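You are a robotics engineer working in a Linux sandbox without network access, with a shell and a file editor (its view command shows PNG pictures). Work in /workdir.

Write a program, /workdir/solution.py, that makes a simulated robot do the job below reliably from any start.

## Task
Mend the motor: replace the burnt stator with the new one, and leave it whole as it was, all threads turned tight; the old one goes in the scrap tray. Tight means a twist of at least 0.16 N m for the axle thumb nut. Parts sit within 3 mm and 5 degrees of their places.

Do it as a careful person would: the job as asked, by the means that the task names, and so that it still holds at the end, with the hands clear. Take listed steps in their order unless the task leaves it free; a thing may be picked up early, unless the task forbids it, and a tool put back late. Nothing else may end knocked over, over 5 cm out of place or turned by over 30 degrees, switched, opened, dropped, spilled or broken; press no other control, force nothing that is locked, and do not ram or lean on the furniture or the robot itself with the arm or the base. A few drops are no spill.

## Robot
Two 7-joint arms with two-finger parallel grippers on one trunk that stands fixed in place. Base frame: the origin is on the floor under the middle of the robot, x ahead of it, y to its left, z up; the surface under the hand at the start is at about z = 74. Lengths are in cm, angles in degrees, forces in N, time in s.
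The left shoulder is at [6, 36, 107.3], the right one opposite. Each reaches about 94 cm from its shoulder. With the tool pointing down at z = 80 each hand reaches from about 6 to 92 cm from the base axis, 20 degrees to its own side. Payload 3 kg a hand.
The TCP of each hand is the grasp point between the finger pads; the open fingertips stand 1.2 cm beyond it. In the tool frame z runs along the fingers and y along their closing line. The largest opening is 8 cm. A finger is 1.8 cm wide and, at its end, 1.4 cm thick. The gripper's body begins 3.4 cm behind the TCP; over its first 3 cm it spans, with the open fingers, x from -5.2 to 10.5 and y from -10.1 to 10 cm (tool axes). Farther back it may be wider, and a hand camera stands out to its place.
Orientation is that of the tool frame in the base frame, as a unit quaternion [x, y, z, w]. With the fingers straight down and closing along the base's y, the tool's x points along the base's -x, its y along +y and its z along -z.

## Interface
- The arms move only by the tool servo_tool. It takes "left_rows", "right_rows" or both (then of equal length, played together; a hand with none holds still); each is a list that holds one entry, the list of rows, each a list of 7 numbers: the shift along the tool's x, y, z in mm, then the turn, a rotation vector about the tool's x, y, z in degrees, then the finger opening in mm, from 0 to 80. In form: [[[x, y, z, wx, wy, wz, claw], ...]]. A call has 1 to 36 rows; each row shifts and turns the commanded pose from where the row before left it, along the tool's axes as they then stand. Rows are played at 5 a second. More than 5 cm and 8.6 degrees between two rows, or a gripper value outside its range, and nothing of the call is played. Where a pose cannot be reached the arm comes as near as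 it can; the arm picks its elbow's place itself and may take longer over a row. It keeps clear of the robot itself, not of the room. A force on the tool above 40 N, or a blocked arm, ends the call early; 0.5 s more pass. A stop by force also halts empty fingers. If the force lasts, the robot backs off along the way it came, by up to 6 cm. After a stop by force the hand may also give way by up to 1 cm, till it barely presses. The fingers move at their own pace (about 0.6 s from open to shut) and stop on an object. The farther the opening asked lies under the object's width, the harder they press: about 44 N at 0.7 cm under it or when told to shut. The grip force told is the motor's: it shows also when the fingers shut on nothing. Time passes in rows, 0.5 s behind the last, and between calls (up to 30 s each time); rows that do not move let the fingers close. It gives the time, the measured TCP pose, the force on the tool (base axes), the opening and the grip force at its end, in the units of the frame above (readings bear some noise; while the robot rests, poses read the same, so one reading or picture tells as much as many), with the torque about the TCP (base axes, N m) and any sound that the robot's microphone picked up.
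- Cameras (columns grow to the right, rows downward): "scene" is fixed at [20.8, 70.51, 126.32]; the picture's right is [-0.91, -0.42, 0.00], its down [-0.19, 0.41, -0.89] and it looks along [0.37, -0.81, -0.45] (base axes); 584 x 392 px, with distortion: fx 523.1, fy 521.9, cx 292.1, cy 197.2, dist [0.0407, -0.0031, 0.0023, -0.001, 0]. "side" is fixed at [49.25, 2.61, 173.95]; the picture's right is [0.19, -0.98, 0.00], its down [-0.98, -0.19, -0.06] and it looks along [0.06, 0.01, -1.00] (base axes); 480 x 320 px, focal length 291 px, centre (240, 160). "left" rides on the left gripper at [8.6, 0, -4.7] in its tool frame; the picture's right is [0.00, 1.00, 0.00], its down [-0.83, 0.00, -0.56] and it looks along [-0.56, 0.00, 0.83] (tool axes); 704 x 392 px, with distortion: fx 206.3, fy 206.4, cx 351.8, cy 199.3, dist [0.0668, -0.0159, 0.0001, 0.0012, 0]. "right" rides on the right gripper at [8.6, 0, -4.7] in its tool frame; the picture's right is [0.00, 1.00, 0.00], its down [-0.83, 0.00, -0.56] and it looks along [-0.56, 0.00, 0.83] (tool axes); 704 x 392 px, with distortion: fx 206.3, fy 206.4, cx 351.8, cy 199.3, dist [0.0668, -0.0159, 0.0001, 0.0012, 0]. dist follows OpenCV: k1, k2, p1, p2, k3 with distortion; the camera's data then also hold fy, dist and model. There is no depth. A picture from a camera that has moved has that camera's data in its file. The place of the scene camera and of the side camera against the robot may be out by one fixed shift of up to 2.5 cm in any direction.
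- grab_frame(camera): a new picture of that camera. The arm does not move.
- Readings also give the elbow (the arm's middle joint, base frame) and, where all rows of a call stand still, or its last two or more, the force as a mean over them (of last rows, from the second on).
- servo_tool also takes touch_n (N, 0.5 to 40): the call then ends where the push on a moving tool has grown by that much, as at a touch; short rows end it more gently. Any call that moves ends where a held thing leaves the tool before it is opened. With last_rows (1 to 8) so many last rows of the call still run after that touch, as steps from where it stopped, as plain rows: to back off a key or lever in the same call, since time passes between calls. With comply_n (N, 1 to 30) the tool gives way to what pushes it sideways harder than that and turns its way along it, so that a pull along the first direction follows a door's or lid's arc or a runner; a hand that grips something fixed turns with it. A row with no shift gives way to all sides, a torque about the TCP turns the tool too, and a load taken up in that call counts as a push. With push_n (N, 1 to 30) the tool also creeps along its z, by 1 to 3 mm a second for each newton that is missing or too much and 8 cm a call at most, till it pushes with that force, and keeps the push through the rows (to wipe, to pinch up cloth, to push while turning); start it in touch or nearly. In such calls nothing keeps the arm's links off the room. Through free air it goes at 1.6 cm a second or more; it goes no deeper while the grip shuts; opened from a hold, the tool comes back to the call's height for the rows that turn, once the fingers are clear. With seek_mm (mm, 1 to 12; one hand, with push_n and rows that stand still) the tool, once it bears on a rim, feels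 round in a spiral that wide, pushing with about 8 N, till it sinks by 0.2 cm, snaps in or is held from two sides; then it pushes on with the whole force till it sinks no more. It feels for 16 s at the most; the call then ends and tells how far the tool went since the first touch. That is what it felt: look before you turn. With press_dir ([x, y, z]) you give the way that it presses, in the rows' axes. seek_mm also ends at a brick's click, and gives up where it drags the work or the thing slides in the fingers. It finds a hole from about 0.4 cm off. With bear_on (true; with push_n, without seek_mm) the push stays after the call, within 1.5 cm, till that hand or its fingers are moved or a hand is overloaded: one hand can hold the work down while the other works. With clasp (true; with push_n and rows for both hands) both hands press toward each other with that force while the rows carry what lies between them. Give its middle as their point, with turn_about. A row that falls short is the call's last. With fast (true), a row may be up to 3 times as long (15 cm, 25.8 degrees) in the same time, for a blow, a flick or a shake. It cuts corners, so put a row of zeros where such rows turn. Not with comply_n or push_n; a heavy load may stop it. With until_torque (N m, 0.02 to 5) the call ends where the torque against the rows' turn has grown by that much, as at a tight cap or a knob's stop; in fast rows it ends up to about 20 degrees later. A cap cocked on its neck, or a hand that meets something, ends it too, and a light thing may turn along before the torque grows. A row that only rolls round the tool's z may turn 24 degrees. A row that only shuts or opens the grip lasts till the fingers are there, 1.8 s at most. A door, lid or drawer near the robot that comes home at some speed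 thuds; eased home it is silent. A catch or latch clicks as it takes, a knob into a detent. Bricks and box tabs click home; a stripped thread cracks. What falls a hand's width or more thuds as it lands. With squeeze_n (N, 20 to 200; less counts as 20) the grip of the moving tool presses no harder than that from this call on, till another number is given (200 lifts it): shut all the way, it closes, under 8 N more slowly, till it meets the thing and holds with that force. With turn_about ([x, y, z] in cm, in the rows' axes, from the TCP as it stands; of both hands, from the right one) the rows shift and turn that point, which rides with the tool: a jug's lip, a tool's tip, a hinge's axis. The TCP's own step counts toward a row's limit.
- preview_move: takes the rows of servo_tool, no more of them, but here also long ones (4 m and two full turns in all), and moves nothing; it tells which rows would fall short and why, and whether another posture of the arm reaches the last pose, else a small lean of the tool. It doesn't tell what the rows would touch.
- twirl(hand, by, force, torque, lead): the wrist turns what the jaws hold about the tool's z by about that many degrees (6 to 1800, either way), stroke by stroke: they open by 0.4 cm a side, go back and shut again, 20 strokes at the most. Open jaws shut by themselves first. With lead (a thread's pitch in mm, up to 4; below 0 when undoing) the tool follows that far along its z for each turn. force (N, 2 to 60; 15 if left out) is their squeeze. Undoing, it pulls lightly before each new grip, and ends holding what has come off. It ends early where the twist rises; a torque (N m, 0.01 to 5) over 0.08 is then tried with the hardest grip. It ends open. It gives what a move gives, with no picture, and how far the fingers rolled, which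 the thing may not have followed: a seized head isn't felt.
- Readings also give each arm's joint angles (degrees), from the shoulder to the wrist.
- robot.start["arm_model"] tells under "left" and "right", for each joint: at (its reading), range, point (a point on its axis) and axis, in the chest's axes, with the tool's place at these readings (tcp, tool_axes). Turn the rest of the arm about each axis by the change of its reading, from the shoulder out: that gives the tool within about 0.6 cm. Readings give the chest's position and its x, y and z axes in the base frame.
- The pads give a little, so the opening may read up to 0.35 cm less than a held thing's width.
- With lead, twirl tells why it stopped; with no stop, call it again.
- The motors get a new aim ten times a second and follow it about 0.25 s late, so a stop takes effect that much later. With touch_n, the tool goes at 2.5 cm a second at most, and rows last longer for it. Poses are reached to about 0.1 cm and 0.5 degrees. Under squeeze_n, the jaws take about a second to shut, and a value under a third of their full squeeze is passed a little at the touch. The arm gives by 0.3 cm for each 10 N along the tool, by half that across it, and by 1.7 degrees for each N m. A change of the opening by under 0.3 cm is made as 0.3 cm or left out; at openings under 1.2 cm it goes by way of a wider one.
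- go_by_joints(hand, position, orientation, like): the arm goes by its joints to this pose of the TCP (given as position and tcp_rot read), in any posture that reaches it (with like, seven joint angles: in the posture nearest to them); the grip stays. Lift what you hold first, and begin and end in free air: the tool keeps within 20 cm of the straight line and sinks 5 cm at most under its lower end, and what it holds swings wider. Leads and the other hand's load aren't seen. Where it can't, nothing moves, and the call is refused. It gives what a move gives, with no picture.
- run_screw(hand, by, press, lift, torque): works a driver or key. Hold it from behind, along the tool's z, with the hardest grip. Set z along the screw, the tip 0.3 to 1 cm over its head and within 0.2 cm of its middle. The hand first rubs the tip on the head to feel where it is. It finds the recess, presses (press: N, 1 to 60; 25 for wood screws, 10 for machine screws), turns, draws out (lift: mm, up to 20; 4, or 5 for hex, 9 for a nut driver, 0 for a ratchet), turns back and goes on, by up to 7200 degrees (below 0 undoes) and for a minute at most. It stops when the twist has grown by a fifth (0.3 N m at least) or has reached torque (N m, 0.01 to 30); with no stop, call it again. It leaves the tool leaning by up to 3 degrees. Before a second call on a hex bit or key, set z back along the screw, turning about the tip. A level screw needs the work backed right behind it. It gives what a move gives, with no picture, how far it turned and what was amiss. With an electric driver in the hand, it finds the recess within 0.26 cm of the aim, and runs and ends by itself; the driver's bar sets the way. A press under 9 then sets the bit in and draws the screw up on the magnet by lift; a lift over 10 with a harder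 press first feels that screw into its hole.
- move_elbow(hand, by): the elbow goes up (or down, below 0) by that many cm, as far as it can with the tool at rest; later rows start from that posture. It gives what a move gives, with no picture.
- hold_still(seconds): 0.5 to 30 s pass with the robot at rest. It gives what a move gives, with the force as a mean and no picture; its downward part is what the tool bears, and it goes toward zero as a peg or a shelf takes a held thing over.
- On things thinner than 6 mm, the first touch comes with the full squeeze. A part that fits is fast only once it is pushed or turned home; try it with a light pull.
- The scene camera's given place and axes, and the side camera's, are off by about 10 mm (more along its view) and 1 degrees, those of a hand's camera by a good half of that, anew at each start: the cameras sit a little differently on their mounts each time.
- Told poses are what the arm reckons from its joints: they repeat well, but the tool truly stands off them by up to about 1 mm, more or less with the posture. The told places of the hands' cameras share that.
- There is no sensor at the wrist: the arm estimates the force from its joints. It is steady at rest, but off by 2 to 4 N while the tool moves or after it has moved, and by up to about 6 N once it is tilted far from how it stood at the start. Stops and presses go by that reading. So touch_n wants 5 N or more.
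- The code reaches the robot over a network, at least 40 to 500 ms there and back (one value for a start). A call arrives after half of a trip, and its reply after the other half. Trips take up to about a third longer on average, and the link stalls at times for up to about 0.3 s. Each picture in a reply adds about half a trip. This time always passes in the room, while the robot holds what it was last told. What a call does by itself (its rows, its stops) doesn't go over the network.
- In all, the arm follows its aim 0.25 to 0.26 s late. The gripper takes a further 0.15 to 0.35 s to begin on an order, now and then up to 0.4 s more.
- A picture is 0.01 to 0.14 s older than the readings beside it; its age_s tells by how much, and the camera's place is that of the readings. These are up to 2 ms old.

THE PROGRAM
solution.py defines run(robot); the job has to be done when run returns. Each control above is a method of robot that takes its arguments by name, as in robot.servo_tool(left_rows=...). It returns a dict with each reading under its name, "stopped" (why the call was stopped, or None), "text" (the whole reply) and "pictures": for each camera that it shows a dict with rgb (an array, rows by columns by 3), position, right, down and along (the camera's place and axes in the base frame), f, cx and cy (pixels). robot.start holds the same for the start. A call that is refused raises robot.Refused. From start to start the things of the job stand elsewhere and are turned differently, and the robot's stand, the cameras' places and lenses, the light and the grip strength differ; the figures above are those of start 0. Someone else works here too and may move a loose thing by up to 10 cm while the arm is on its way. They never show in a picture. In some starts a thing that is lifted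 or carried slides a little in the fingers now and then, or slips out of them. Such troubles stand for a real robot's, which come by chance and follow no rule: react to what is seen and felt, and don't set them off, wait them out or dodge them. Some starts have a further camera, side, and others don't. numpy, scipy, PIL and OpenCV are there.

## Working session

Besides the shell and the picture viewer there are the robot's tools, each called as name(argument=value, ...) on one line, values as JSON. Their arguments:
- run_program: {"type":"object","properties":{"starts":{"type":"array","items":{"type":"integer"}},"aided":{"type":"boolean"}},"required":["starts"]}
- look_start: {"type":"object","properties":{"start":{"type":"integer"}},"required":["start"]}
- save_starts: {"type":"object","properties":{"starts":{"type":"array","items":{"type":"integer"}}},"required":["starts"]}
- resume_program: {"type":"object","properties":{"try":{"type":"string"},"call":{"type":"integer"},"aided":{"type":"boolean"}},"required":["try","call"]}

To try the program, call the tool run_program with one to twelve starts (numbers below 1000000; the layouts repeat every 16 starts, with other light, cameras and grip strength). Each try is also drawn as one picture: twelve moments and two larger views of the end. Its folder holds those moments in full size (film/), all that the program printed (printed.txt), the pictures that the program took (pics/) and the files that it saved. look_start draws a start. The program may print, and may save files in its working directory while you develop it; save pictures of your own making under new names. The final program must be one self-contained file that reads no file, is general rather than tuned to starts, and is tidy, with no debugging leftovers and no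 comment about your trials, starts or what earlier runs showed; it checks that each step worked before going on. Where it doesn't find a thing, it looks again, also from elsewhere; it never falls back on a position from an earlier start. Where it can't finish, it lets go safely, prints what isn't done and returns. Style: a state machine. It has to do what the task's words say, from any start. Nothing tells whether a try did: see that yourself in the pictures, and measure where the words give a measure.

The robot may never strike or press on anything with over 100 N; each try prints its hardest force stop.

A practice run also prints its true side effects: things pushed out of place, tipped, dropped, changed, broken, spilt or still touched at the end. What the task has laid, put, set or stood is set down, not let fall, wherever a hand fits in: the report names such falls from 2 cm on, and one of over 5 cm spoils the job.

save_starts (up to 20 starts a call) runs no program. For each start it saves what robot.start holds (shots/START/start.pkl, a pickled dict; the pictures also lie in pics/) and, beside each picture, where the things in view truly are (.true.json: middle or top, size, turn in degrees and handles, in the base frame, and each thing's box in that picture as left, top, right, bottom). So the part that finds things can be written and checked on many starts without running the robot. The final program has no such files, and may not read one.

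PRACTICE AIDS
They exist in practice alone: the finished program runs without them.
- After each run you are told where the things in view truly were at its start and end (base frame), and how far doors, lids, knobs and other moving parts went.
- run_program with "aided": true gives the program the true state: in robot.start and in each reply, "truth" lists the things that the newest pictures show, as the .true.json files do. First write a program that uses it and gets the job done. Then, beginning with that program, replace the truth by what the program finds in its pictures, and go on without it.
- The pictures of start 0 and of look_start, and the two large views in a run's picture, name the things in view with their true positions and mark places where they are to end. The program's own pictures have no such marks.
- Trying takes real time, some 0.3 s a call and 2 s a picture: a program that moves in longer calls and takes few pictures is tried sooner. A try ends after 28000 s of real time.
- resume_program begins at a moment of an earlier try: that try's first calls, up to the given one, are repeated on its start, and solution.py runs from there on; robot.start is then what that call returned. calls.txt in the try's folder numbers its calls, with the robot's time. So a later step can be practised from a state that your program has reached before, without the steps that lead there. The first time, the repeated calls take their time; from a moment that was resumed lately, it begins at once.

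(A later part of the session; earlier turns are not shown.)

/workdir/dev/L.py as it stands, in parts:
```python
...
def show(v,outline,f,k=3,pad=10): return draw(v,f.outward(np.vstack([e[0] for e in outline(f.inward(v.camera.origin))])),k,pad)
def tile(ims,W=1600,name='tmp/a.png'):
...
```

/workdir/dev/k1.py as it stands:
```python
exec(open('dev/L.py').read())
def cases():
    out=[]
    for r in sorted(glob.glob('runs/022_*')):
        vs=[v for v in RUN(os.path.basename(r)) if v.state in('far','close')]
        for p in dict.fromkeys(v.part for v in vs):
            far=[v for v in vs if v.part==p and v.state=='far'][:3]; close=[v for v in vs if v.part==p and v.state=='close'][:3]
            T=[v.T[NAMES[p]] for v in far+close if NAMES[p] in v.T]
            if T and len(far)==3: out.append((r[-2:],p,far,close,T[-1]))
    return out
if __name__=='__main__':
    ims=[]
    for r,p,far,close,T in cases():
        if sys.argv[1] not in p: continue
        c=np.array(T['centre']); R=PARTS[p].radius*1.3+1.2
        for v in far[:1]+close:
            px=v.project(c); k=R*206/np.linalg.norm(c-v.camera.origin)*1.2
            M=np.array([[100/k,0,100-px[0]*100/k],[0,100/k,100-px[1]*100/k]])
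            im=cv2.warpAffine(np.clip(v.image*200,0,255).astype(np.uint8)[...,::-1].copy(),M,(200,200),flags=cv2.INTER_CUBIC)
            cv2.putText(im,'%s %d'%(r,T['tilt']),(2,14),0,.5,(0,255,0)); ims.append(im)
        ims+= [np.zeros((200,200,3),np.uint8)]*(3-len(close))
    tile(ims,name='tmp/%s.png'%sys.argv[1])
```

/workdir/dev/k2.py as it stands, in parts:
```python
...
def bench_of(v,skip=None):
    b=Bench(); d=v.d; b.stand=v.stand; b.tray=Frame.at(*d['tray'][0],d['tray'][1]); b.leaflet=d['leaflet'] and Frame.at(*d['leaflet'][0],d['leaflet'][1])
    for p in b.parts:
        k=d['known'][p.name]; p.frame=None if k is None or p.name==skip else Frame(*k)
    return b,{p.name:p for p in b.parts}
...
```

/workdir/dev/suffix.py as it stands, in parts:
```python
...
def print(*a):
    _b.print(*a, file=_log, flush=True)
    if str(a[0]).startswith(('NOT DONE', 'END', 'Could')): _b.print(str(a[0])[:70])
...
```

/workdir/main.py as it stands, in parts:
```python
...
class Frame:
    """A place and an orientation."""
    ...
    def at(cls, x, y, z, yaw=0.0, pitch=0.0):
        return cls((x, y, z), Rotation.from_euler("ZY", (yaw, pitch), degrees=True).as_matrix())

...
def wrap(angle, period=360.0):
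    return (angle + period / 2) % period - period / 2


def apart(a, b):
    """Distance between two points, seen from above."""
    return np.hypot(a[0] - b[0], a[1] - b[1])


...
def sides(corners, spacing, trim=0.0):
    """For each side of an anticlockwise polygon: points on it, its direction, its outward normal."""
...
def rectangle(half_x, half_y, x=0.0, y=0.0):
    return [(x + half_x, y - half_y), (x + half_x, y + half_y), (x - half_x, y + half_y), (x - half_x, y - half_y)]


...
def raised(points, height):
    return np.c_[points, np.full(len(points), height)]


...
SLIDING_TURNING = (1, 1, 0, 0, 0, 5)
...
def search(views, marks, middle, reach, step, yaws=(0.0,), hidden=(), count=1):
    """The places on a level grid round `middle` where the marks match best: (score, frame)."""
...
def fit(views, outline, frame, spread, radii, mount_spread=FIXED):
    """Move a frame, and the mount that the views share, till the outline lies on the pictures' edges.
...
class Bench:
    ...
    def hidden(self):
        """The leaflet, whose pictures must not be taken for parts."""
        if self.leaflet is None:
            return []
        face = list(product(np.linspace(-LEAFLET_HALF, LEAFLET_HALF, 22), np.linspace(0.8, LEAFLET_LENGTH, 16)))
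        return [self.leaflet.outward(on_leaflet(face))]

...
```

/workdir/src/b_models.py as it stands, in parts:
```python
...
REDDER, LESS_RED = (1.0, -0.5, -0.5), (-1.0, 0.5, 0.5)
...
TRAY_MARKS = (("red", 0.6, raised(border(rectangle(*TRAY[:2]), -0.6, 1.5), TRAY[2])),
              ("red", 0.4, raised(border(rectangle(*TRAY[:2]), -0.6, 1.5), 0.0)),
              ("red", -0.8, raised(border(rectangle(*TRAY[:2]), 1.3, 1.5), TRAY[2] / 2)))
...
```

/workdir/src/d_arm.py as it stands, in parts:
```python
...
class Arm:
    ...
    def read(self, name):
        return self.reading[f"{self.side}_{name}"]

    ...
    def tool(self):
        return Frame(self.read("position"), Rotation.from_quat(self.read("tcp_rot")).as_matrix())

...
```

```bash
cd /workdir && cat > dev/n4.py <<'P'
exec(open('dev/k2.py').read().split(chr(10)+"if __name__")[0])
import re
def tray_cases():
    for log in sorted(glob.glob('runs/02[458]_start*/log.txt')):
        for m in re.finditer(r'tray (v\d+) ',open(log).read()):
            p=os.path.join(os.path.dirname(log),m.group(1)+'.pkl')
            if os.path.exists(p):
                v=RV(p)
                if 'scrap tray' in v.T and v.state in('scrap','inspect'): yield v
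if __name__=='__main__':
    ims=[]
    for p in ('025_start102/v162','025_start102/v164','025_start102/v321','025_start103/v142','028_start124/v174','025_start102/v176'):
        v=RV('runs/%s.pkl'%p); T=v.T['scrap tray']; f=Frame.at(*T['centre'][:2],v.stand.origin[2],T['yaw']+90)
        ims.append(show(v,tray_outline,f,2,25)); print(p,v.tool.origin,T)
    tile(ims)
P
OMP_NUM_THREADS=1 python3 dev/n4.py
```

```text
025_start102/v162 [77.27 18.39 79.97] {'name': 'scrap tray', 'centre': [77.0, 18.0, 75.5], 'size': [13.0, 11.0, 3.0], 'yaw': -90.0, 'tilt': 0, 'foot_top_z': [74.0, 77.0]}
025_start102/v164 [77.8  18.9  79.96] {'name': 'scrap tray', 'centre': [77.0, 18.0, 75.5], 'size': [13.0, 11.0, 3.0], 'yaw': -90.0, 'tilt': 0, 'foot_top_z': [74.0, 77.0]}
025_start102/v321 [71.11 11.03 88.07] {'name': 'scrap tray', 'centre': [77.0, 18.0, 75.5], 'size': [13.0, 11.0, 3.0], 'yaw': -90.0, 'tilt': 0, 'foot_top_z': [74.0, 77.0]}
025_start103/v142 [76.92 23.11 79.93] {'name': 'scrap tray', 'centre': [77.0, 23.0, 75.5], 'size': [13.0, 11.0, 3.0], 'yaw': -90.0, 'tilt': 0, 'foot_top_z': [74.0, 77.0]}
028_start124/v174 [80.85 12.92 80.07] {'name': 'scrap tray', 'centre': [82.0, 13.0, 75.5], 'size': [13.0, 11.0, 3.0], 'yaw': -90.0, 'tilt': 0, 'foot_top_z': [74.0, 77.0]}
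025_start102/v176 [81.36 18.   87.96] {'name': 'scrap tray', 'centre': [77.0, 18.0, 75.5], 'size': [13.0, 11.0, 3.0], 'yaw': -90.0, 'tilt': 0, 'foot_top_z': [74.0, 77.0]}
```

View /workdir/tmp/a.png

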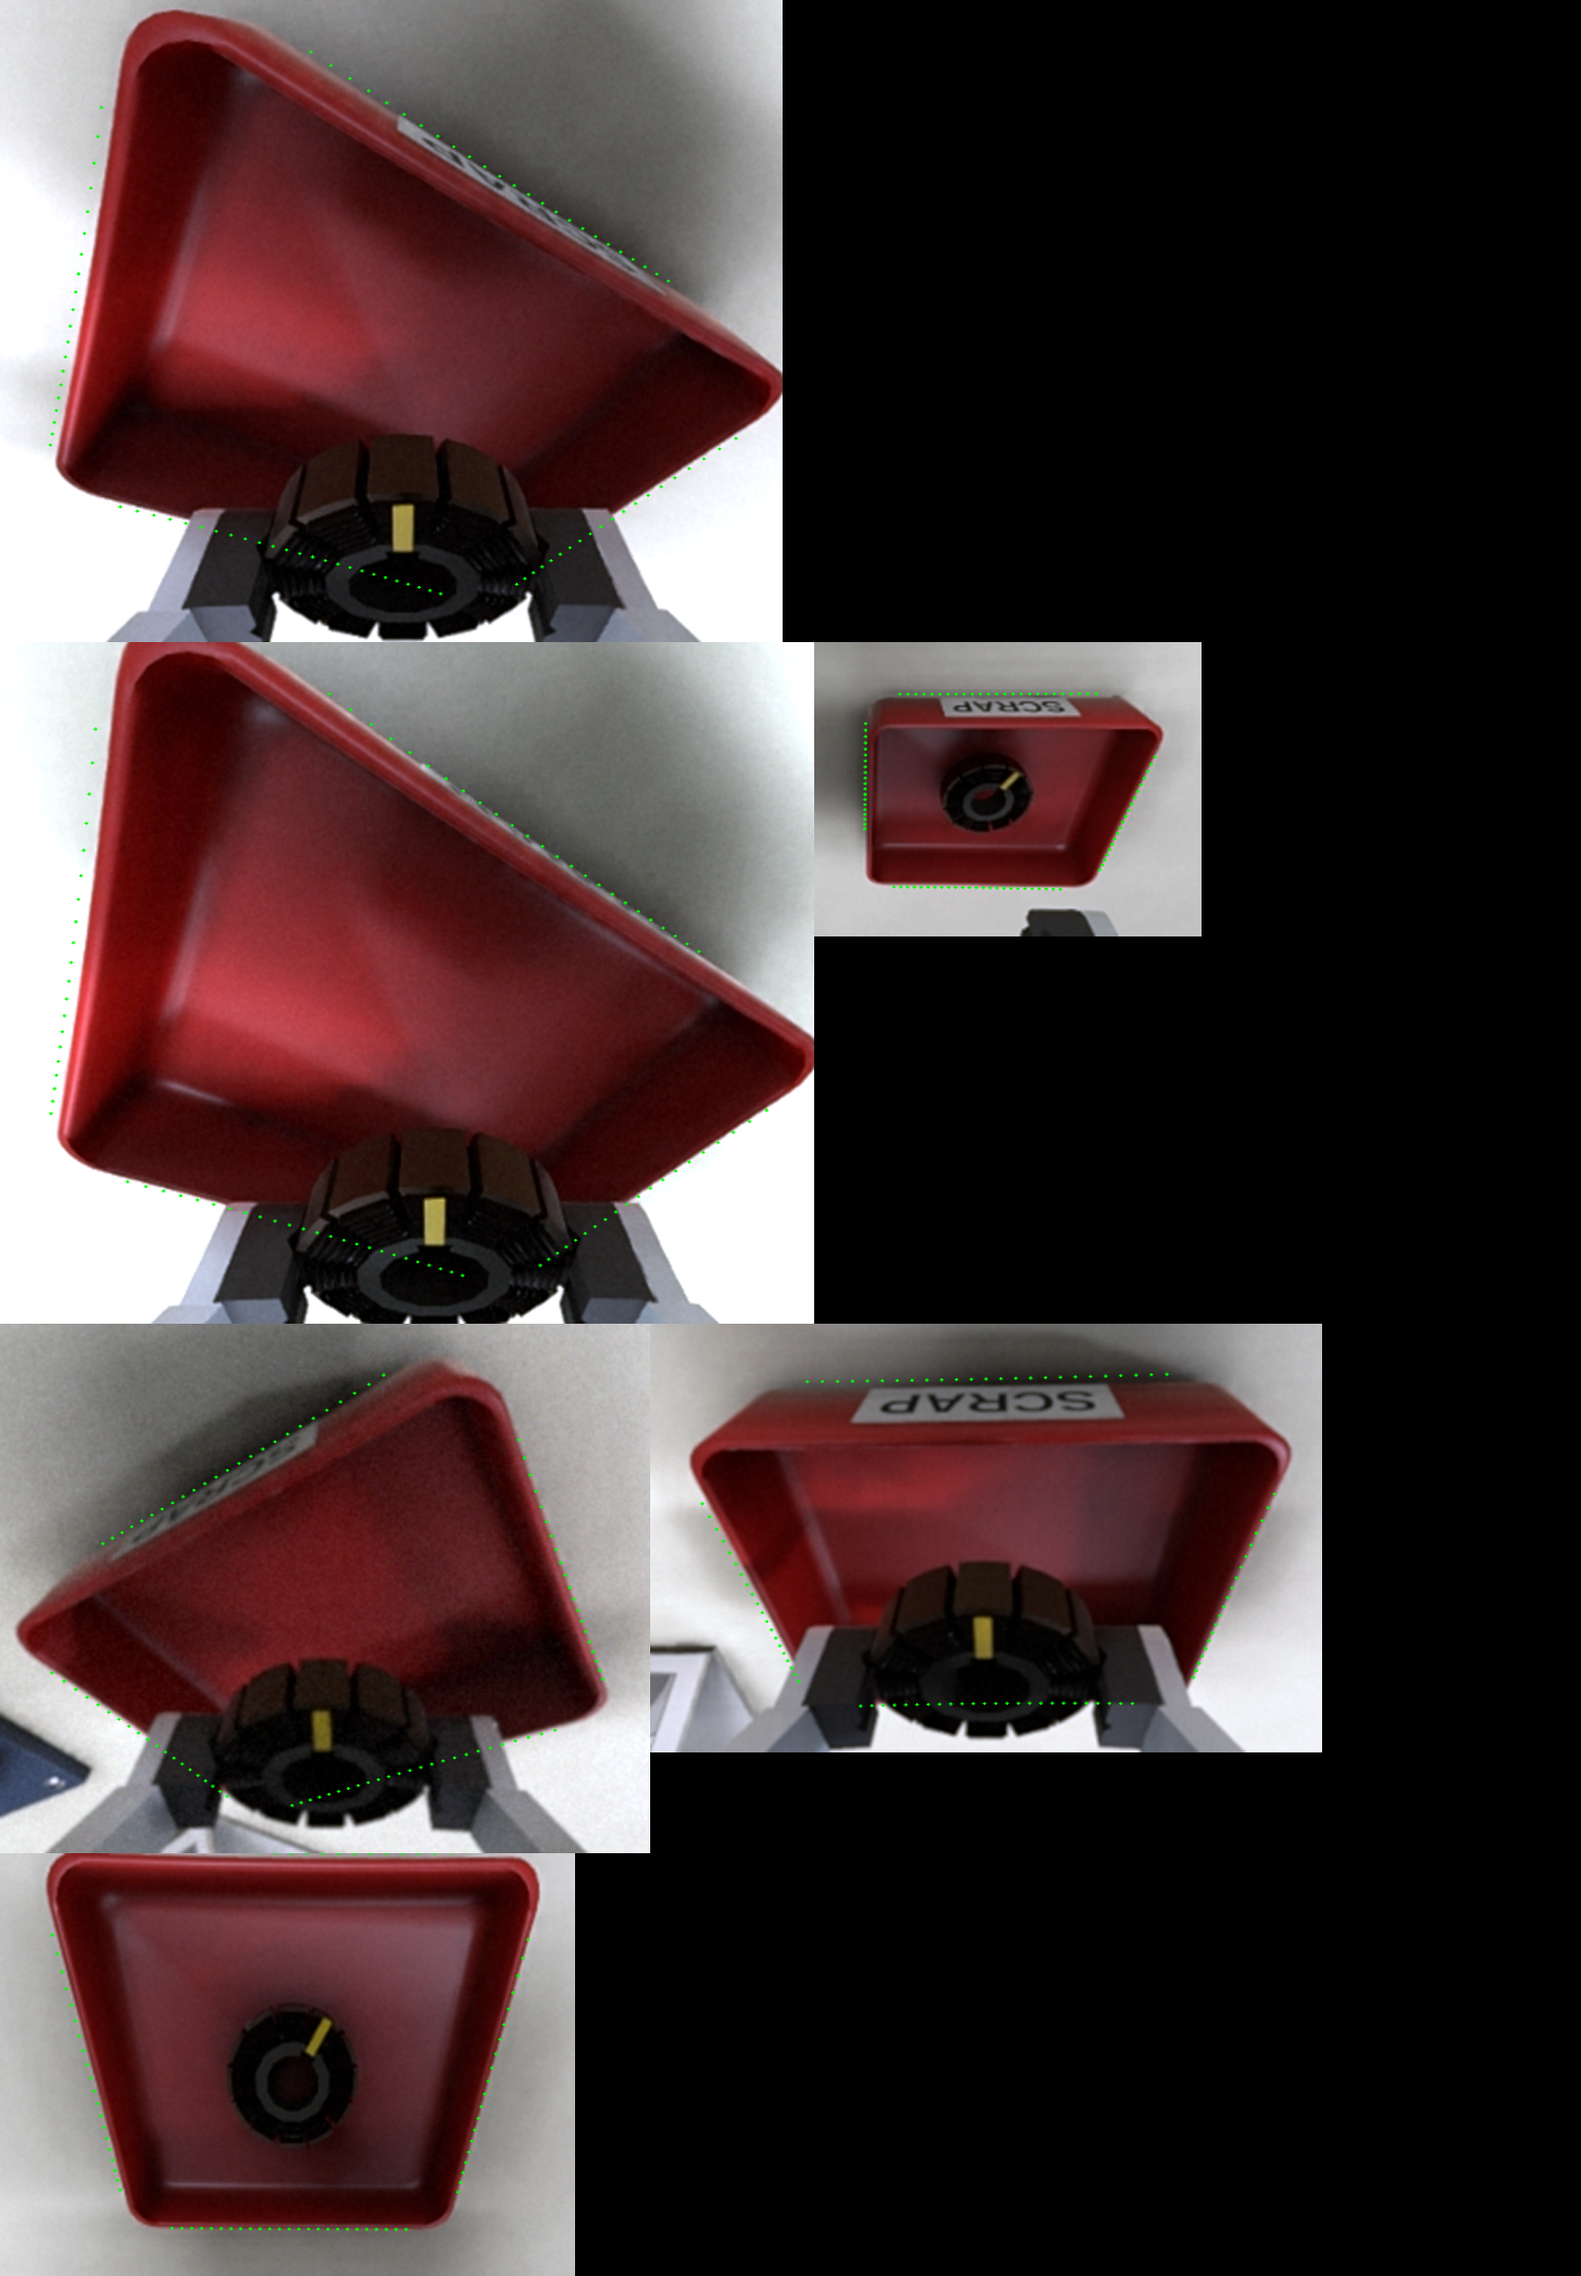

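```bash
cd /workdir && cat > dev/n5.py <<'P'
exec(open('dev/n4.py').read().split(chr(10)+"if __name__")[0])
cs=list(tray_cases()); print(len(cs))
G=[]
for v in cs:
    b,P=bench_of(v); T=v.T['scrap tray']
    (score, guess), = search([v], TRAY_MARKS, np.array([*b.tray.origin[:2], b.table]), 12, 0.5, range(-90, 90, 5), b.hidden())
    G.append((v,guess,score,Frame.at(*T['centre'][:2],b.table,T['yaw']+90)))
e=np.array([apart(g.origin,t.origin) for v,g,s,t in G]); print('guess',np.percentile(e,[50,90,100]),'score',min(s for v,g,s,t in G), 'yaw',sorted(round(abs(wrap(g.yaw-t.yaw,180))) for v,g,s,t in G)[-8:])
def variant(top,foot,gap,zt=2.95):
    def outline(eye):
        out=[]
        for (p,a,o),(q,_,_) in zip(sides(rectangle(5.5-top,6.5-top),0.25,1.3),sides(rectangle(5.5-foot,6.5-foot),0.25,1.1)):
            if (eye[:2]-q[0])@o>eye[2]*(foot-top)/3+0:
                q=q[np.abs(q@a)>=gap]; out.append((raised(q,0.05),np.tile([*a,0],(len(q),1)),LESS_RED))
            else: out.append((raised(p,zt),np.tile([*a,0],(len(p),1)),LESS_RED))
        return out
    return outline
for name,ol,radii in [('old',tray_outline,(10,6,3))]+[((top,foot,gap,r),variant(top,foot,gap),r) for top in(0.1,0.15) for foot in (0.2,0.35) for gap in(0,3.1) for r in((10,6,3),(20,12,6,3))]:
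    R=[fit([v],ol,g,SLIDING_TURNING,radii) for v,g,s,t in G]
    e=np.array([apart(f.origin,t.origin) for (f,sh),(v,g,s,t) in zip(R,G)]); sh=np.array([s for f,s in R])
    print(name,np.percentile(e,[50,80,90,97,100]),'share',np.percentile(sh,[0,10,50]))
P
OMP_NUM_THREADS=1 python3 dev/n5.py
```

```text
109
guess [0.5  1.12 1.84] score 0.512596070766449 yaw [5, 5, 5, 5, 5, 5, 6, 90]
old [0.25 0.64 1.15 1.32 2.05] share [0.01 0.32 0.47]
(0.1, 0.2, 0, (10, 6, 3)) [0.13 0.43 0.96 1.17 1.8 ] share [0.11 0.33 0.58]
(0.1, 0.2, 0, (20, 12, 6, 3)) [0.11 0.26 0.41 0.86 1.35] share [0.28 0.45 0.58]
(0.1, 0.2, 3.1, (10, 6, 3)) [0.11 0.26 0.46 1.04 1.8 ] share [0.07 0.33 0.57]
(0.1, 0.2, 3.1, (20, 12, 6, 3)) [0.11 0.18 0.27 0.58 3.13] share [0.15 0.39 0.56]
(0.1, 0.35, 0, (10, 6, 3)) [0.11 0.28 0.9  1.03 1.62] share [0.06 0.33 0.59]
(0.1, 0.35, 0, (20, 12, 6, 3)) [0.11 0.2  0.27 0.91 3.22] share [0.19 0.45 0.6 ]
(0.1, 0.35, 3.1, (10, 6, 3)) [0.11 0.19 0.51 1.07 1.62] share [0.07 0.32 0.57]
(0.1, 0.35, 3.1, (20, 12, 6, 3)) [0.11 0.17 0.24 0.78 3.52] share [0.17 0.37 0.56]
(0.15, 0.2, 0, (10, 6, 3)) [0.18 0.42 0.92 1.1  1.74] share [0.09 0.32 0.49]
(0.15, 0.2, 0, (20, 12, 6, 3)) [0.17 0.33 0.46 0.93 1.41] share [0.27 0.33 0.49]
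(0.15, 0.2, 3.1, (10, 6, 3)) [0.17 0.27 0.42 0.95 1.73] share [0.06 0.26 0.45]
(0.15, 0.2, 3.1, (20, 12, 6, 3)) [0.17 0.23 0.38 0.84 2.44] share [0.17 0.29 0.45]
(0.15, 0.35, 0, (10, 6, 3)) [0.17 0.3  0.86 1.01 1.65] share [0.08 0.32 0.48]
(0.15, 0.35, 0, (20, 12, 6, 3)) [0.16 0.26 0.39 0.93 3.15] share [0.2  0.33 0.49]
(0.15, 0.35, 3.1, (10, 6, 3)) [0.15 0.25 0.3  0.9  1.64] share [0.07 0.27 0.44]
(0.15, 0.35, 3.1, (20, 12, 6, 3)) [0.15 0.23 0.3  0.87 3.52] share [0.17 0.29 0.43]
```

```bash
cd /workdir && cat > dev/n6.py <<'P'
exec(open('dev/n5.py').read().split("for name,ol")[0])
rng=np.random.default_rng(0)
for top,foot,gap,radii in ((0.07,0.3,3.1,(20,12,6,3)),(0.1,0.3,3.1,(16,9,5,3)),(0.07,0.3,0,(20,12,6,3)),(0.07,0.3,3.1,(24,14,8,5,3))):
    ol=variant(top,foot,gap); E=[];S=[]
    for v,g,s,t in G:
        old=t@Frame.at(*rng.normal(0,0.3,2),0,rng.normal(0,2))
        f,sh=max((fit([v],ol,st,SLIDING_TURNING,radii) for st in (g,old)),key=lambda r:r[1]); E.append(apart(f.origin,t.origin)); S.append(sh)
    print(top,foot,gap,radii,np.percentile(E,[50,80,90,97,100]),np.percentile(S,[0,10,50]),G[int(np.argmax(E))][0].path)
P
OMP_NUM_THREADS=1 python3 dev/n6.py
```

```text
bash:  7449 Killed                     OMP_NUM_THREADS=1 python3 dev/n6.py
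```

```bash
cd /workdir && cat > dev/n6.py <<'P'
exec(open('dev/n4.py').read().split(chr(10)+"if __name__")[0])
src=open('dev/n5.py').read(); exec(src[src.index('def variant'):src.index('for name,ol')])
rng=np.random.default_rng(0)
VS=((0.07,0.3,3.1,(20,12,6,3)),(0.1,0.3,3.1,(16,9,5,3)),(0.07,0.3,0,(20,12,6,3)),(0.07,0.3,3.1,(24,14,8,5,3)))
R={k:[] for k in VS}; paths=[]
for v in tray_cases():
    b,P=bench_of(v); T=v.T['scrap tray']; t=Frame.at(*T['centre'][:2],b.table,T['yaw']+90); paths.append(v.path)
    (score, g), = search([v], TRAY_MARKS, np.array([*b.tray.origin[:2], b.table]), 12, 0.5, range(-90, 90, 5), b.hidden())
    old=t@Frame.at(*rng.normal(0,0.3,2),0,rng.normal(0,2))
    for k in VS:
        f,sh=max((fit([v],variant(*k[:3]),st,SLIDING_TURNING,k[3]) for st in (g,old)),key=lambda r:r[1]); R[k].append((apart(f.origin,t.origin),sh))
    v.__dict__.clear()
for k,r in R.items():
    E,S=np.array(r).T; print(k,np.percentile(E,[50,80,90,97,100]),np.percentile(S,[0,10,50]),paths[int(np.argmax(E))])
P
free -m; OMP_NUM_THREADS=1 python3 dev/n6.py
```

```text
               total        used        free      shared  buff/cache   available
Mem:            3984         262        3810          13          72        3722
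Swap:              0           0           0
(0.07, 0.3, 3.1, (20, 12, 6, 3)) [0.09 0.13 0.16 0.24 0.31] [0.38 0.48 0.74] runs/024_start21/v270.pkl
(0.1, 0.3, 3.1, (16, 9, 5, 3)) [0.11 0.16 0.19 0.28 0.96] [0.34 0.4  0.57] runs/028_start124/v174.pkl
(0.07, 0.3, 0, (20, 12, 6, 3)) [0.1  0.19 0.3  0.43 1.05] [0.45 0.52 0.64] runs/024_start12/v218.pkl
(0.07, 0.3, 3.1, (24, 14, 8, 5, 3)) [0.09 0.13 0.16 0.23 0.32] [0.37 0.48 0.75] runs/024_start21/v270.pkl
```

```bash
cd /workdir && for r in runs/028_start*; do echo $r; grep -B2 -A0 "press 25" $r/log.txt | sed 's/  */ /g' | cut -c1-200; grep -n "snap" $r/log.txt | cut -c1-40; done; cat dev/x_snap.py | tail -30
```

```text
runs/028_start106
 load v235 True [-0. 0. 1.74] -> [ 0.06 -0.08 1.74] turn 0.1 [75.5 3.84 84.54] y30.0 t0 T ([75.5, 3.9], 84.3, -91.0, 0) stand d [ 0.02 -0.05] 0.61 yaw -15 gap 5.61
 press seek [75.59 3.91 80.78] under 4.84 ['ch: [-0.03, 0.03, -2.71]']
 press 25 [1.2, -1.9, 0.9] [75.6 3.91 80.77] under 4.83 []
73:      [329]  ['heard: snap']
runs/028_start112
 press seek [65.55 -1.06 80.56] under 4.82 ['ch: [-0.04, -0.04, 0.01]']
 [190] stopped in row 14 (right hand): the force on the tool changed by as much as was asked; the commanded pose now ['heard: snap']
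 press 25 [2.1, 0.7, 1.4] [65.54 -1.04 80.4 ] under 4.66 []
44:      [190] stopped in row 14 (right 
runs/028_start113
 load v184 True [-0. 0. 1.64] -> [-0.04 -0.01 1.64] turn 0.5 [70.49 -6.11 84.26] y29.6 t0 T ([70.5, -6.1], 84.3, -91.0, 0) stand d [0.02 0. ] 0.89 yaw -15 gap 5.59
 [188] stopped in row 13 (right hand): the force on the tool changed by as much as was asked; the commanded pose now ['heard: snap']
 press 25 [0.1, 1.1, 2.7] [70.49 -6.02 80.32] under 4.71 []
47:      [188] stopped in row 13 (right 
runs/028_start114
 load v171 True [-0. 0. 1.74] -> [0.08 0.03 1.74] turn 0.7 [ 70.5 -15.86 84.46] y29.2 t0 T ([70.5, -16.0], 84.3, -91.0, 0) stand d [0.02 0.01] 0.83 yaw -15 gap 5.57
 press seek [ 70.6 -15.91 80.67] under 4.83 [' touch: [0.0, 0.04, 0.0]']
 press 25 [-0.1, 0.1, 2.3] [ 70.6 -15.91 80.67] under 4.83 []
71:      [263]  ['heard: snap']
runs/028_start115
 load v177 True [0.02 0. 1.63] -> [0.07 0. 1.63] turn 0.3 [ 65.51 -11.01 84.3 ] y29.9 t0 T ([65.5, -11.0], 84.3, -90.0, 0) stand d [0.02 0.01] 0.84 yaw -15 gap 5.61
 press seek [ 65.56 -11.02 80.48] under 4.83 ['h: [-0.03, -0.02, -2.68]']
 press 25 [0.7, -0.1, 0.4] [ 65.65 -11. 80.42] under 4.77 []
72:      [272]  ['heard: snap']
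runs/028_start118
 load v227 True [-0. 0. 1.7] -> [-0.05 0.02 1.7 ] turn 0.3 [75.64 -6. 84.33] y29.6 t1 T ([75.6, -6.0], 84.2, -91.0, 1) stand d [0.02 0.01] 0.80 yaw 15 gap 5.62
 [231] stopped in row 14 (right hand): the force on the tool changed by as much as was asked; the commanded pose now ['heard: snap']
 press 25 [-1.2, -1.6, 0.7] [75.55 -6.07 80.46] under 4.68 []
53:      [231] stopped in row 14 (right 
runs/028_start120
[205 t419] fit_on bell
 load v208 True [-0.04 0. 1.67] -> [ 0.02 -0.06 1.67] turn -0.4 [75.5 -1.16 84.34] y30.2 t0 T ([75.4, -1.1], 84.3, -90.0, 0) stand d [0.02 0. ] 0.85 yaw 15 gap 5.59
 press 25 [0.4, -0.6, 0.9] [75.6 -0.98 80.51] under 4.81 []
66:      [302]  ['heard: snap']
runs/028_start121
 press seek [ 50.5 -11.02 80.52] under 4.83 ['h: [-0.01, -0.02, -2.69]']
 [248] stopped in row 11 (right hand): the force on the tool changed by as much as was asked; the commanded pose now ['heard: snap']
 press 25 [-1.0, -0.9, -0.7] [ 50.46 -11.01 80.39] under 4.70 []
73:      [248] stopped in row 11 (right 
runs/028_start122
 load v213 True [-0.02 0. 1.7 ] -> [ 0.04 -0.08 1.7 ] turn -0.0 [75.46 3.79 84.3 ] y29.7 t0 T ([75.6, 3.9], 84.3, -91.0, 0) stand d [-0. -0.01] 0.60 yaw -15 gap 5.59
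 press seek [75.5 3.93 80.53] under 4.83 ['ch: [-0.01, 0.03, -2.69]']
 press 25 [0.5, 0.5, 1.7] [75.5 3.92 80.53] under 4.83 []
64:      [306]  ['heard: snap']
runs/028_start124
runs/028_start136
 load v205 True [-0.02 0. 1.69] -> [ 0.01 -0. 1.69] turn -0.5 [75.54 -1. 84.34] y30.4 t0 T ([75.5, -1.0], 84.3, -89.0, 0) stand d [ 0.03 -0.02] 0.82 yaw 15 gap 5.59
 press seek [75.57 -1.01 80.56] under 4.85 ['h: [-0.02, -0.05, -2.71]']
 press 25 [-2.0, -0.6, -0.2] [75.58 -1. 80.54] under 4.83 []
66:      [295]  ['heard: snap']
runs/028_start138
 load v221 True [-0.03 0. 1.66] -> [ 0.02 -0.03 1.66] turn 1.3 [75.5 3.91 84.39] y28.8 t0 T ([75.5, 3.9], 84.3, -91.0, 0) stand d [ 0.01 -0.04] 0.60 yaw -15 gap 5.60
 press seek [75.53 3.95 80.53] under 4.84 ['touch: [0.0, 0.03, 0.01]']
 press 25 [-1.2, 0.6, 1.2] [75.53 3.94 80.52] under 4.83 []
72:      [300]  ['heard: snap']
import numpy as np
from scipy.spatial.transform import Rotation as R
np.set_printoptions(precision=2,suppress=True)
def run(robot):
    st={'r':robot.start}; G=48.0
    P=lambda:np.array(st['r']['right_position']); 
    def go(p,step=1.0,rest=1,**k):
        d=R.from_quat(st['r']['right_tcp_rot']).inv().apply(np.array(p)-st['aim']); n=max(1,int(np.ceil(np.linalg.norm(d)/step)))
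        st['r']=robot.servo_tool(right_rows=[[[*(np.round(d*10/n,2)).tolist(),0,0,0,G]]*n+[[0,0,0,0,0,0,G]]*rest],**k)
        st['aim']=P() if st['r']['stopped'] else np.array(p,float)
    def rep(n): print(n,P(),st['r']['time'],st['r']['right_wrist_force'],[l[:90] for l in st['r']['text'].split('\n') if not l.startswith(('left_','right','time','chest'))])
    def still(n,**k): st['r']=robot.servo_tool(right_rows=[[[0,0,0,0,0,0,G]]*n],**k); st['aim']=P()
    still(1); c=np.array([70.48,-15.98,83.6])
    for F in (20,25,30):
        go(c); still(3,push_n=8,seek_mm=4); rep('seek8'); still(8,push_n=F); rep('push%d'%F); still(3); rep('rest'); go(c,0.5); rep('up')
    go(c+(.2,0,0)); still(3,push_n=30,seek_mm=4); rep('seek30'); still(3); rep('rest'); go(c,0.5); rep('up')
```

```bash
cd /workdir && sed -n 212,224p runs/028_start122/calls.txt; grep -n "v213\|v2[12][0-9]" runs/028_start122/log.txt | cut -c1-120
cat > solution.py <<'P'
import numpy as np
np.set_printoptions(precision=2,suppress=True)
def run(robot):
    r=robot.start; G=48.0
    def rep(n,r): print(n,np.array(r['right_position']),r['right_wrist_force'],r['right_finger_gap'],r['right_grasp_force'],r['stopped'],[l[:60] for l in r['text'].split('\n') if l.startswith('heard')])
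    rep('start',r)
    for k in range(20):
        r=robot.servo_tool(right_rows=[[[0,0,1.0,0,0,0,G],[0,0,0,0,0,0,G]]]); rep(k+1,r)
        if r['stopped']: break
P
```

```text
212 445.9 s servo_tool
213 446.2 s grab_frame
214 448.0 s servo_tool
215 449.2 s servo_tool
216 450.5 s servo_tool
217 451.7 s servo_tool
218 453.4 s servo_tool
219 455.1 s servo_tool
220 459.2 s servo_tool
221 462.8 s servo_tool
222 464.2 s servo_tool
223 466.2 s servo_tool
224 466.5 s grab_frame
46:   load v213 True [-0.02  0.    1.7 ] -> [ 0.04 -0.08  1.7 ] turn -0.0 [75.46  3.79 84.3 ] y29.7 t0 T ([75.6, 3.9], 8
49:   spot v224 bell [75.5   3.84 78.79] y26.3 t0 T ([75.5, 4.0], 78.8, -91.0, 0)
52:   spot v228 collar [75.39 21.78 74.  ] y-7.5 t0 T ([75.4, 21.9], 74.0, -98.0, 0)
```

resume_program(try="028_start122", call=219)

```text
start 122: the program ran to its end; ended at 479 s after 20 calls; force stops 0; side effects: lm bell is still touched; picture: runs/031_start122/film.png
truly, at the start (base frame, cm): new stator middle [66.3, -18.0, 74.7], turned 164.0 degrees; brass collar middle [75.5, 4.0, 81.5], turned -90.0 degrees; motor bell middle [75.5, 4.0, 79.9], turned -90.0 degrees; axle thumb nut middle [75.5, 4.0, 82.6], turned -90.0 degrees; burnt stator middle [75.5, 4.0, 79.5], turned -90.0 degrees; scrap tray top [65.4, 4.5, 74.4], turned 89.0 degrees; scrap tray middle [65.4, 4.5, 75.5], turned 89.0 degrees
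truly, at the end (base frame, cm): new stator middle [75.5, 4.0, 79.5], turned -90.0 degrees; brass collar middle [75.4, 21.9, 74.4], turned -98.0 degrees; motor bell middle [75.5, 3.9, 82.7], turned -91.0 degrees; axle thumb nut middle [63.5, 19.9, 74.6], turned -157.0 degrees; burnt stator middle [65.5, 4.5, 75.1], turned -61.0 degrees; scrap tray top [65.4, 4.5, 74.4], turned 89.0 degrees; scrap tray middle [65.4, 4.5, 75.5], turned 89.0 degrees; leaflet middle [95.7, -2.8, 87.3], turned -73.0 degrees
start [ 37.01 -36.09 107.67] [0.9, 0.7, -0.5] 6.62 0.1 stopped in row 4 (left hand): the force on the tool changed by as much as was asked; the commanded pose now lies on the row's line, as far along as the tool got []
1 [ 37.03 -36.1  107.56] [1.4, -0.1, 0.3] 4.82 0.1 None []
2 [ 37.02 -36.08 107.45] [1.3, -0.3, 0.5] 4.82 0.1 None []
3 [ 37.03 -36.07 107.37] [0.9, -1.2, 1.2] 4.82 0.0 None []
4 [ 37.02 -36.07 107.27] [0.1, -1.2, 0.7] 4.82 0.0 None []
5 [ 37.02 -36.05 107.16] [-0.3, 0.0, 1.2] 4.82 0.1 None []
6 [ 37.   -36.06 107.1 ] [0.4, -0.5, 0.4] 4.82 0.1 None []
7 [ 37.   -36.06 106.97] [0.2, 0.0, 0.1] 4.82 0.0 None []
8 [ 36.99 -36.08 106.86] [0.2, 1.1, -1.2] 4.82 0.1 None []
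9 [ 37.   -36.07 106.76] [1.0, 1.0, -0.5] 4.82 0.1 None []
10 [ 37.02 -36.06 106.68] [0.7, 0.7, -1.5] 4.82 0.1 None []
11 [ 37.01 -36.04 106.58] [0.1, 0.4, -0.2] 4.82 0.1 None []
12 [ 37.01 -36.06 106.48] [0.5, 1.3, 0.3] 4.82 0.1 None []
13 [ 37.   -36.07 106.37] [-0.4, 0.5, 0.9] 4.82 0.1 None []
14 [ 37.   -36.05 106.28] [-1.4, 0.8, 0.8] 4.82 0.1 None []
15 [ 37.   -36.04 106.18] [-1.8, 0.9, 0.7] 4.82 0.0 None []
16 [ 37.01 -36.05 106.08] [-1.5, 1.2, 1.2] 4.82 0.0 None []
17 [ 37.01 -36.06 105.99] [-1.7, 0.8, 0.0] 4.82 0.2 None []
18 [ 37.01 -36.06 105.85] [-1.7, 1.2, 0.9] 4.82 0.0 None []
19 [ 37.02 -36.05 105.76] [-1.7, 1.1, 0.2] 4.82 0.0 None []
20 [ 37.01 -36.02 105.69] [-1.1, 0.4, -0.2] 4.82 0.0 None []
```

```bash
cd /workdir && sed -i 's/right_/left_/g' solution.py && python3 - <<'P'
s=open('solution.py').read()
s=s.replace("    for k in range(20):","    r=robot.servo_tool(left_rows=[[[0,0,0,0,0,0,G]]*8],push_n=8,seek_mm=4); rep('seek',r)\n    for k in range(20):")
open('solution.py','w').write(s)
P
```

```text
(no output)
```

resume_program(try="028_start122", call=219)

```text
start 122: the program ran to its end; ended at 484 s after 21 calls; force stops 0; side effects: lm bell is still touched; picture: runs/032_start122/film.png
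truly, at the start (base frame, cm): new stator middle [66.3, -18.0, 74.7], turned 164.0 degrees; brass collar middle [75.5, 4.0, 81.5], turned -90.0 degrees; motor bell middle [75.5, 4.0, 79.9], turned -90.0 degrees; axle thumb nut middle [75.5, 4.0, 82.6], turned -90.0 degrees; burnt stator middle [75.5, 4.0, 79.5], turned -90.0 degrees; scrap tray top [65.4, 4.5, 74.4], turned 89.0 degrees; scrap tray middle [65.4, 4.5, 75.5], turned 89.0 degrees
truly, at the end (base frame, cm): new stator middle [75.5, 4.0, 79.5], turned -90.0 degrees; brass collar middle [75.4, 21.9, 74.4], turned -98.0 degrees; motor bell middle [75.5, 4.0, 79.9], turned -91.0 degrees; axle thumb nut middle [63.5, 19.9, 74.6], turned -157.0 degrees; burnt stator middle [65.5, 4.5, 75.1], turned -61.0 degrees; scrap tray top [65.4, 4.5, 74.4], turned 89.0 degrees; scrap tray middle [65.4, 4.5, 75.5], turned 89.0 degrees; leaflet middle [95.7, -2.8, 87.3], turned -73.0 degrees
start [75.54  3.89 83.22] [-1.2, 0.9, 0.6] 5.59 43.5 stopped in row 4 (left hand): the force on the tool changed by as much as was asked; the commanded pose now lies on the row's line, as far along as the tool got []
seek [75.5   3.92 80.53] [-0.6, 0.2, 2.3] 5.59 43.3 stopped in row 8 (left hand): it sank and bears again, or is held from two sides; the commanded pose is now the measured one []
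1 [75.5   3.92 80.53] [-0.3, 0.3, 3.2] 5.59 43.2 None []
2 [75.5   3.92 80.53] [-1.2, 0.7, 5.2] 5.59 43.7 None []
3 [75.5   3.92 80.52] [-2.2, 1.2, 6.9] 5.59 43.5 None []
4 [75.5   3.92 80.52] [-3.2, 1.6, 8.7] 5.59 43.0 None []
5 [75.5   3.92 80.52] [-4.2, 2.1, 10.4] 5.59 43.6 None []
6 [75.5   3.92 80.52] [-5.2, 2.6, 12.1] 5.59 43.6 None []
7 [75.5   3.92 80.52] [-6.1, 3.1, 13.8] 5.59 43.6 None []
8 [75.5   3.92 80.51] [-7.1, 3.5, 15.6] 5.59 43.2 None []
9 [75.5   3.92 80.51] [-8.1, 4.0, 17.2] 5.59 43.2 None []
10 [75.5   3.92 80.51] [-9.1, 4.5, 19.0] 5.59 43.3 None []
11 [75.5   3.92 80.51] [-10.1, 5.0, 20.7] 5.59 43.5 None []
12 [75.5   3.91 80.5 ] [-11.2, 5.5, 22.4] 5.59 43.5 None []
13 [75.51  3.91 80.49] [-12.1, 5.9, 24.1] 5.59 43.3 None []
14 [75.5   3.93 80.4 ] [-13.3, 6.7, 23.5] 5.59 43.2 None ['heard: snap']
15 [75.5   3.93 80.4 ] [-13.0, 6.4, 25.1] 5.59 43.0 None []
16 [75.51  3.93 80.4 ] [-15.2, 7.4, 27.5] 5.59 43.4 None []
17 [75.51  3.93 80.39] [-14.7, 7.3, 28.2] 5.59 43.0 None []
18 [75.52  3.93 80.38] [-16.6, 8.1, 30.3] 5.59 43.7 None []
19 [75.52  3.93 80.37] [-14.9, 7.6, 29.2] 5.59 42.9 None []
20 [75.51  3.91 80.36] [-16.7, 8.3, 31.6] 5.59 43.9 None []
```

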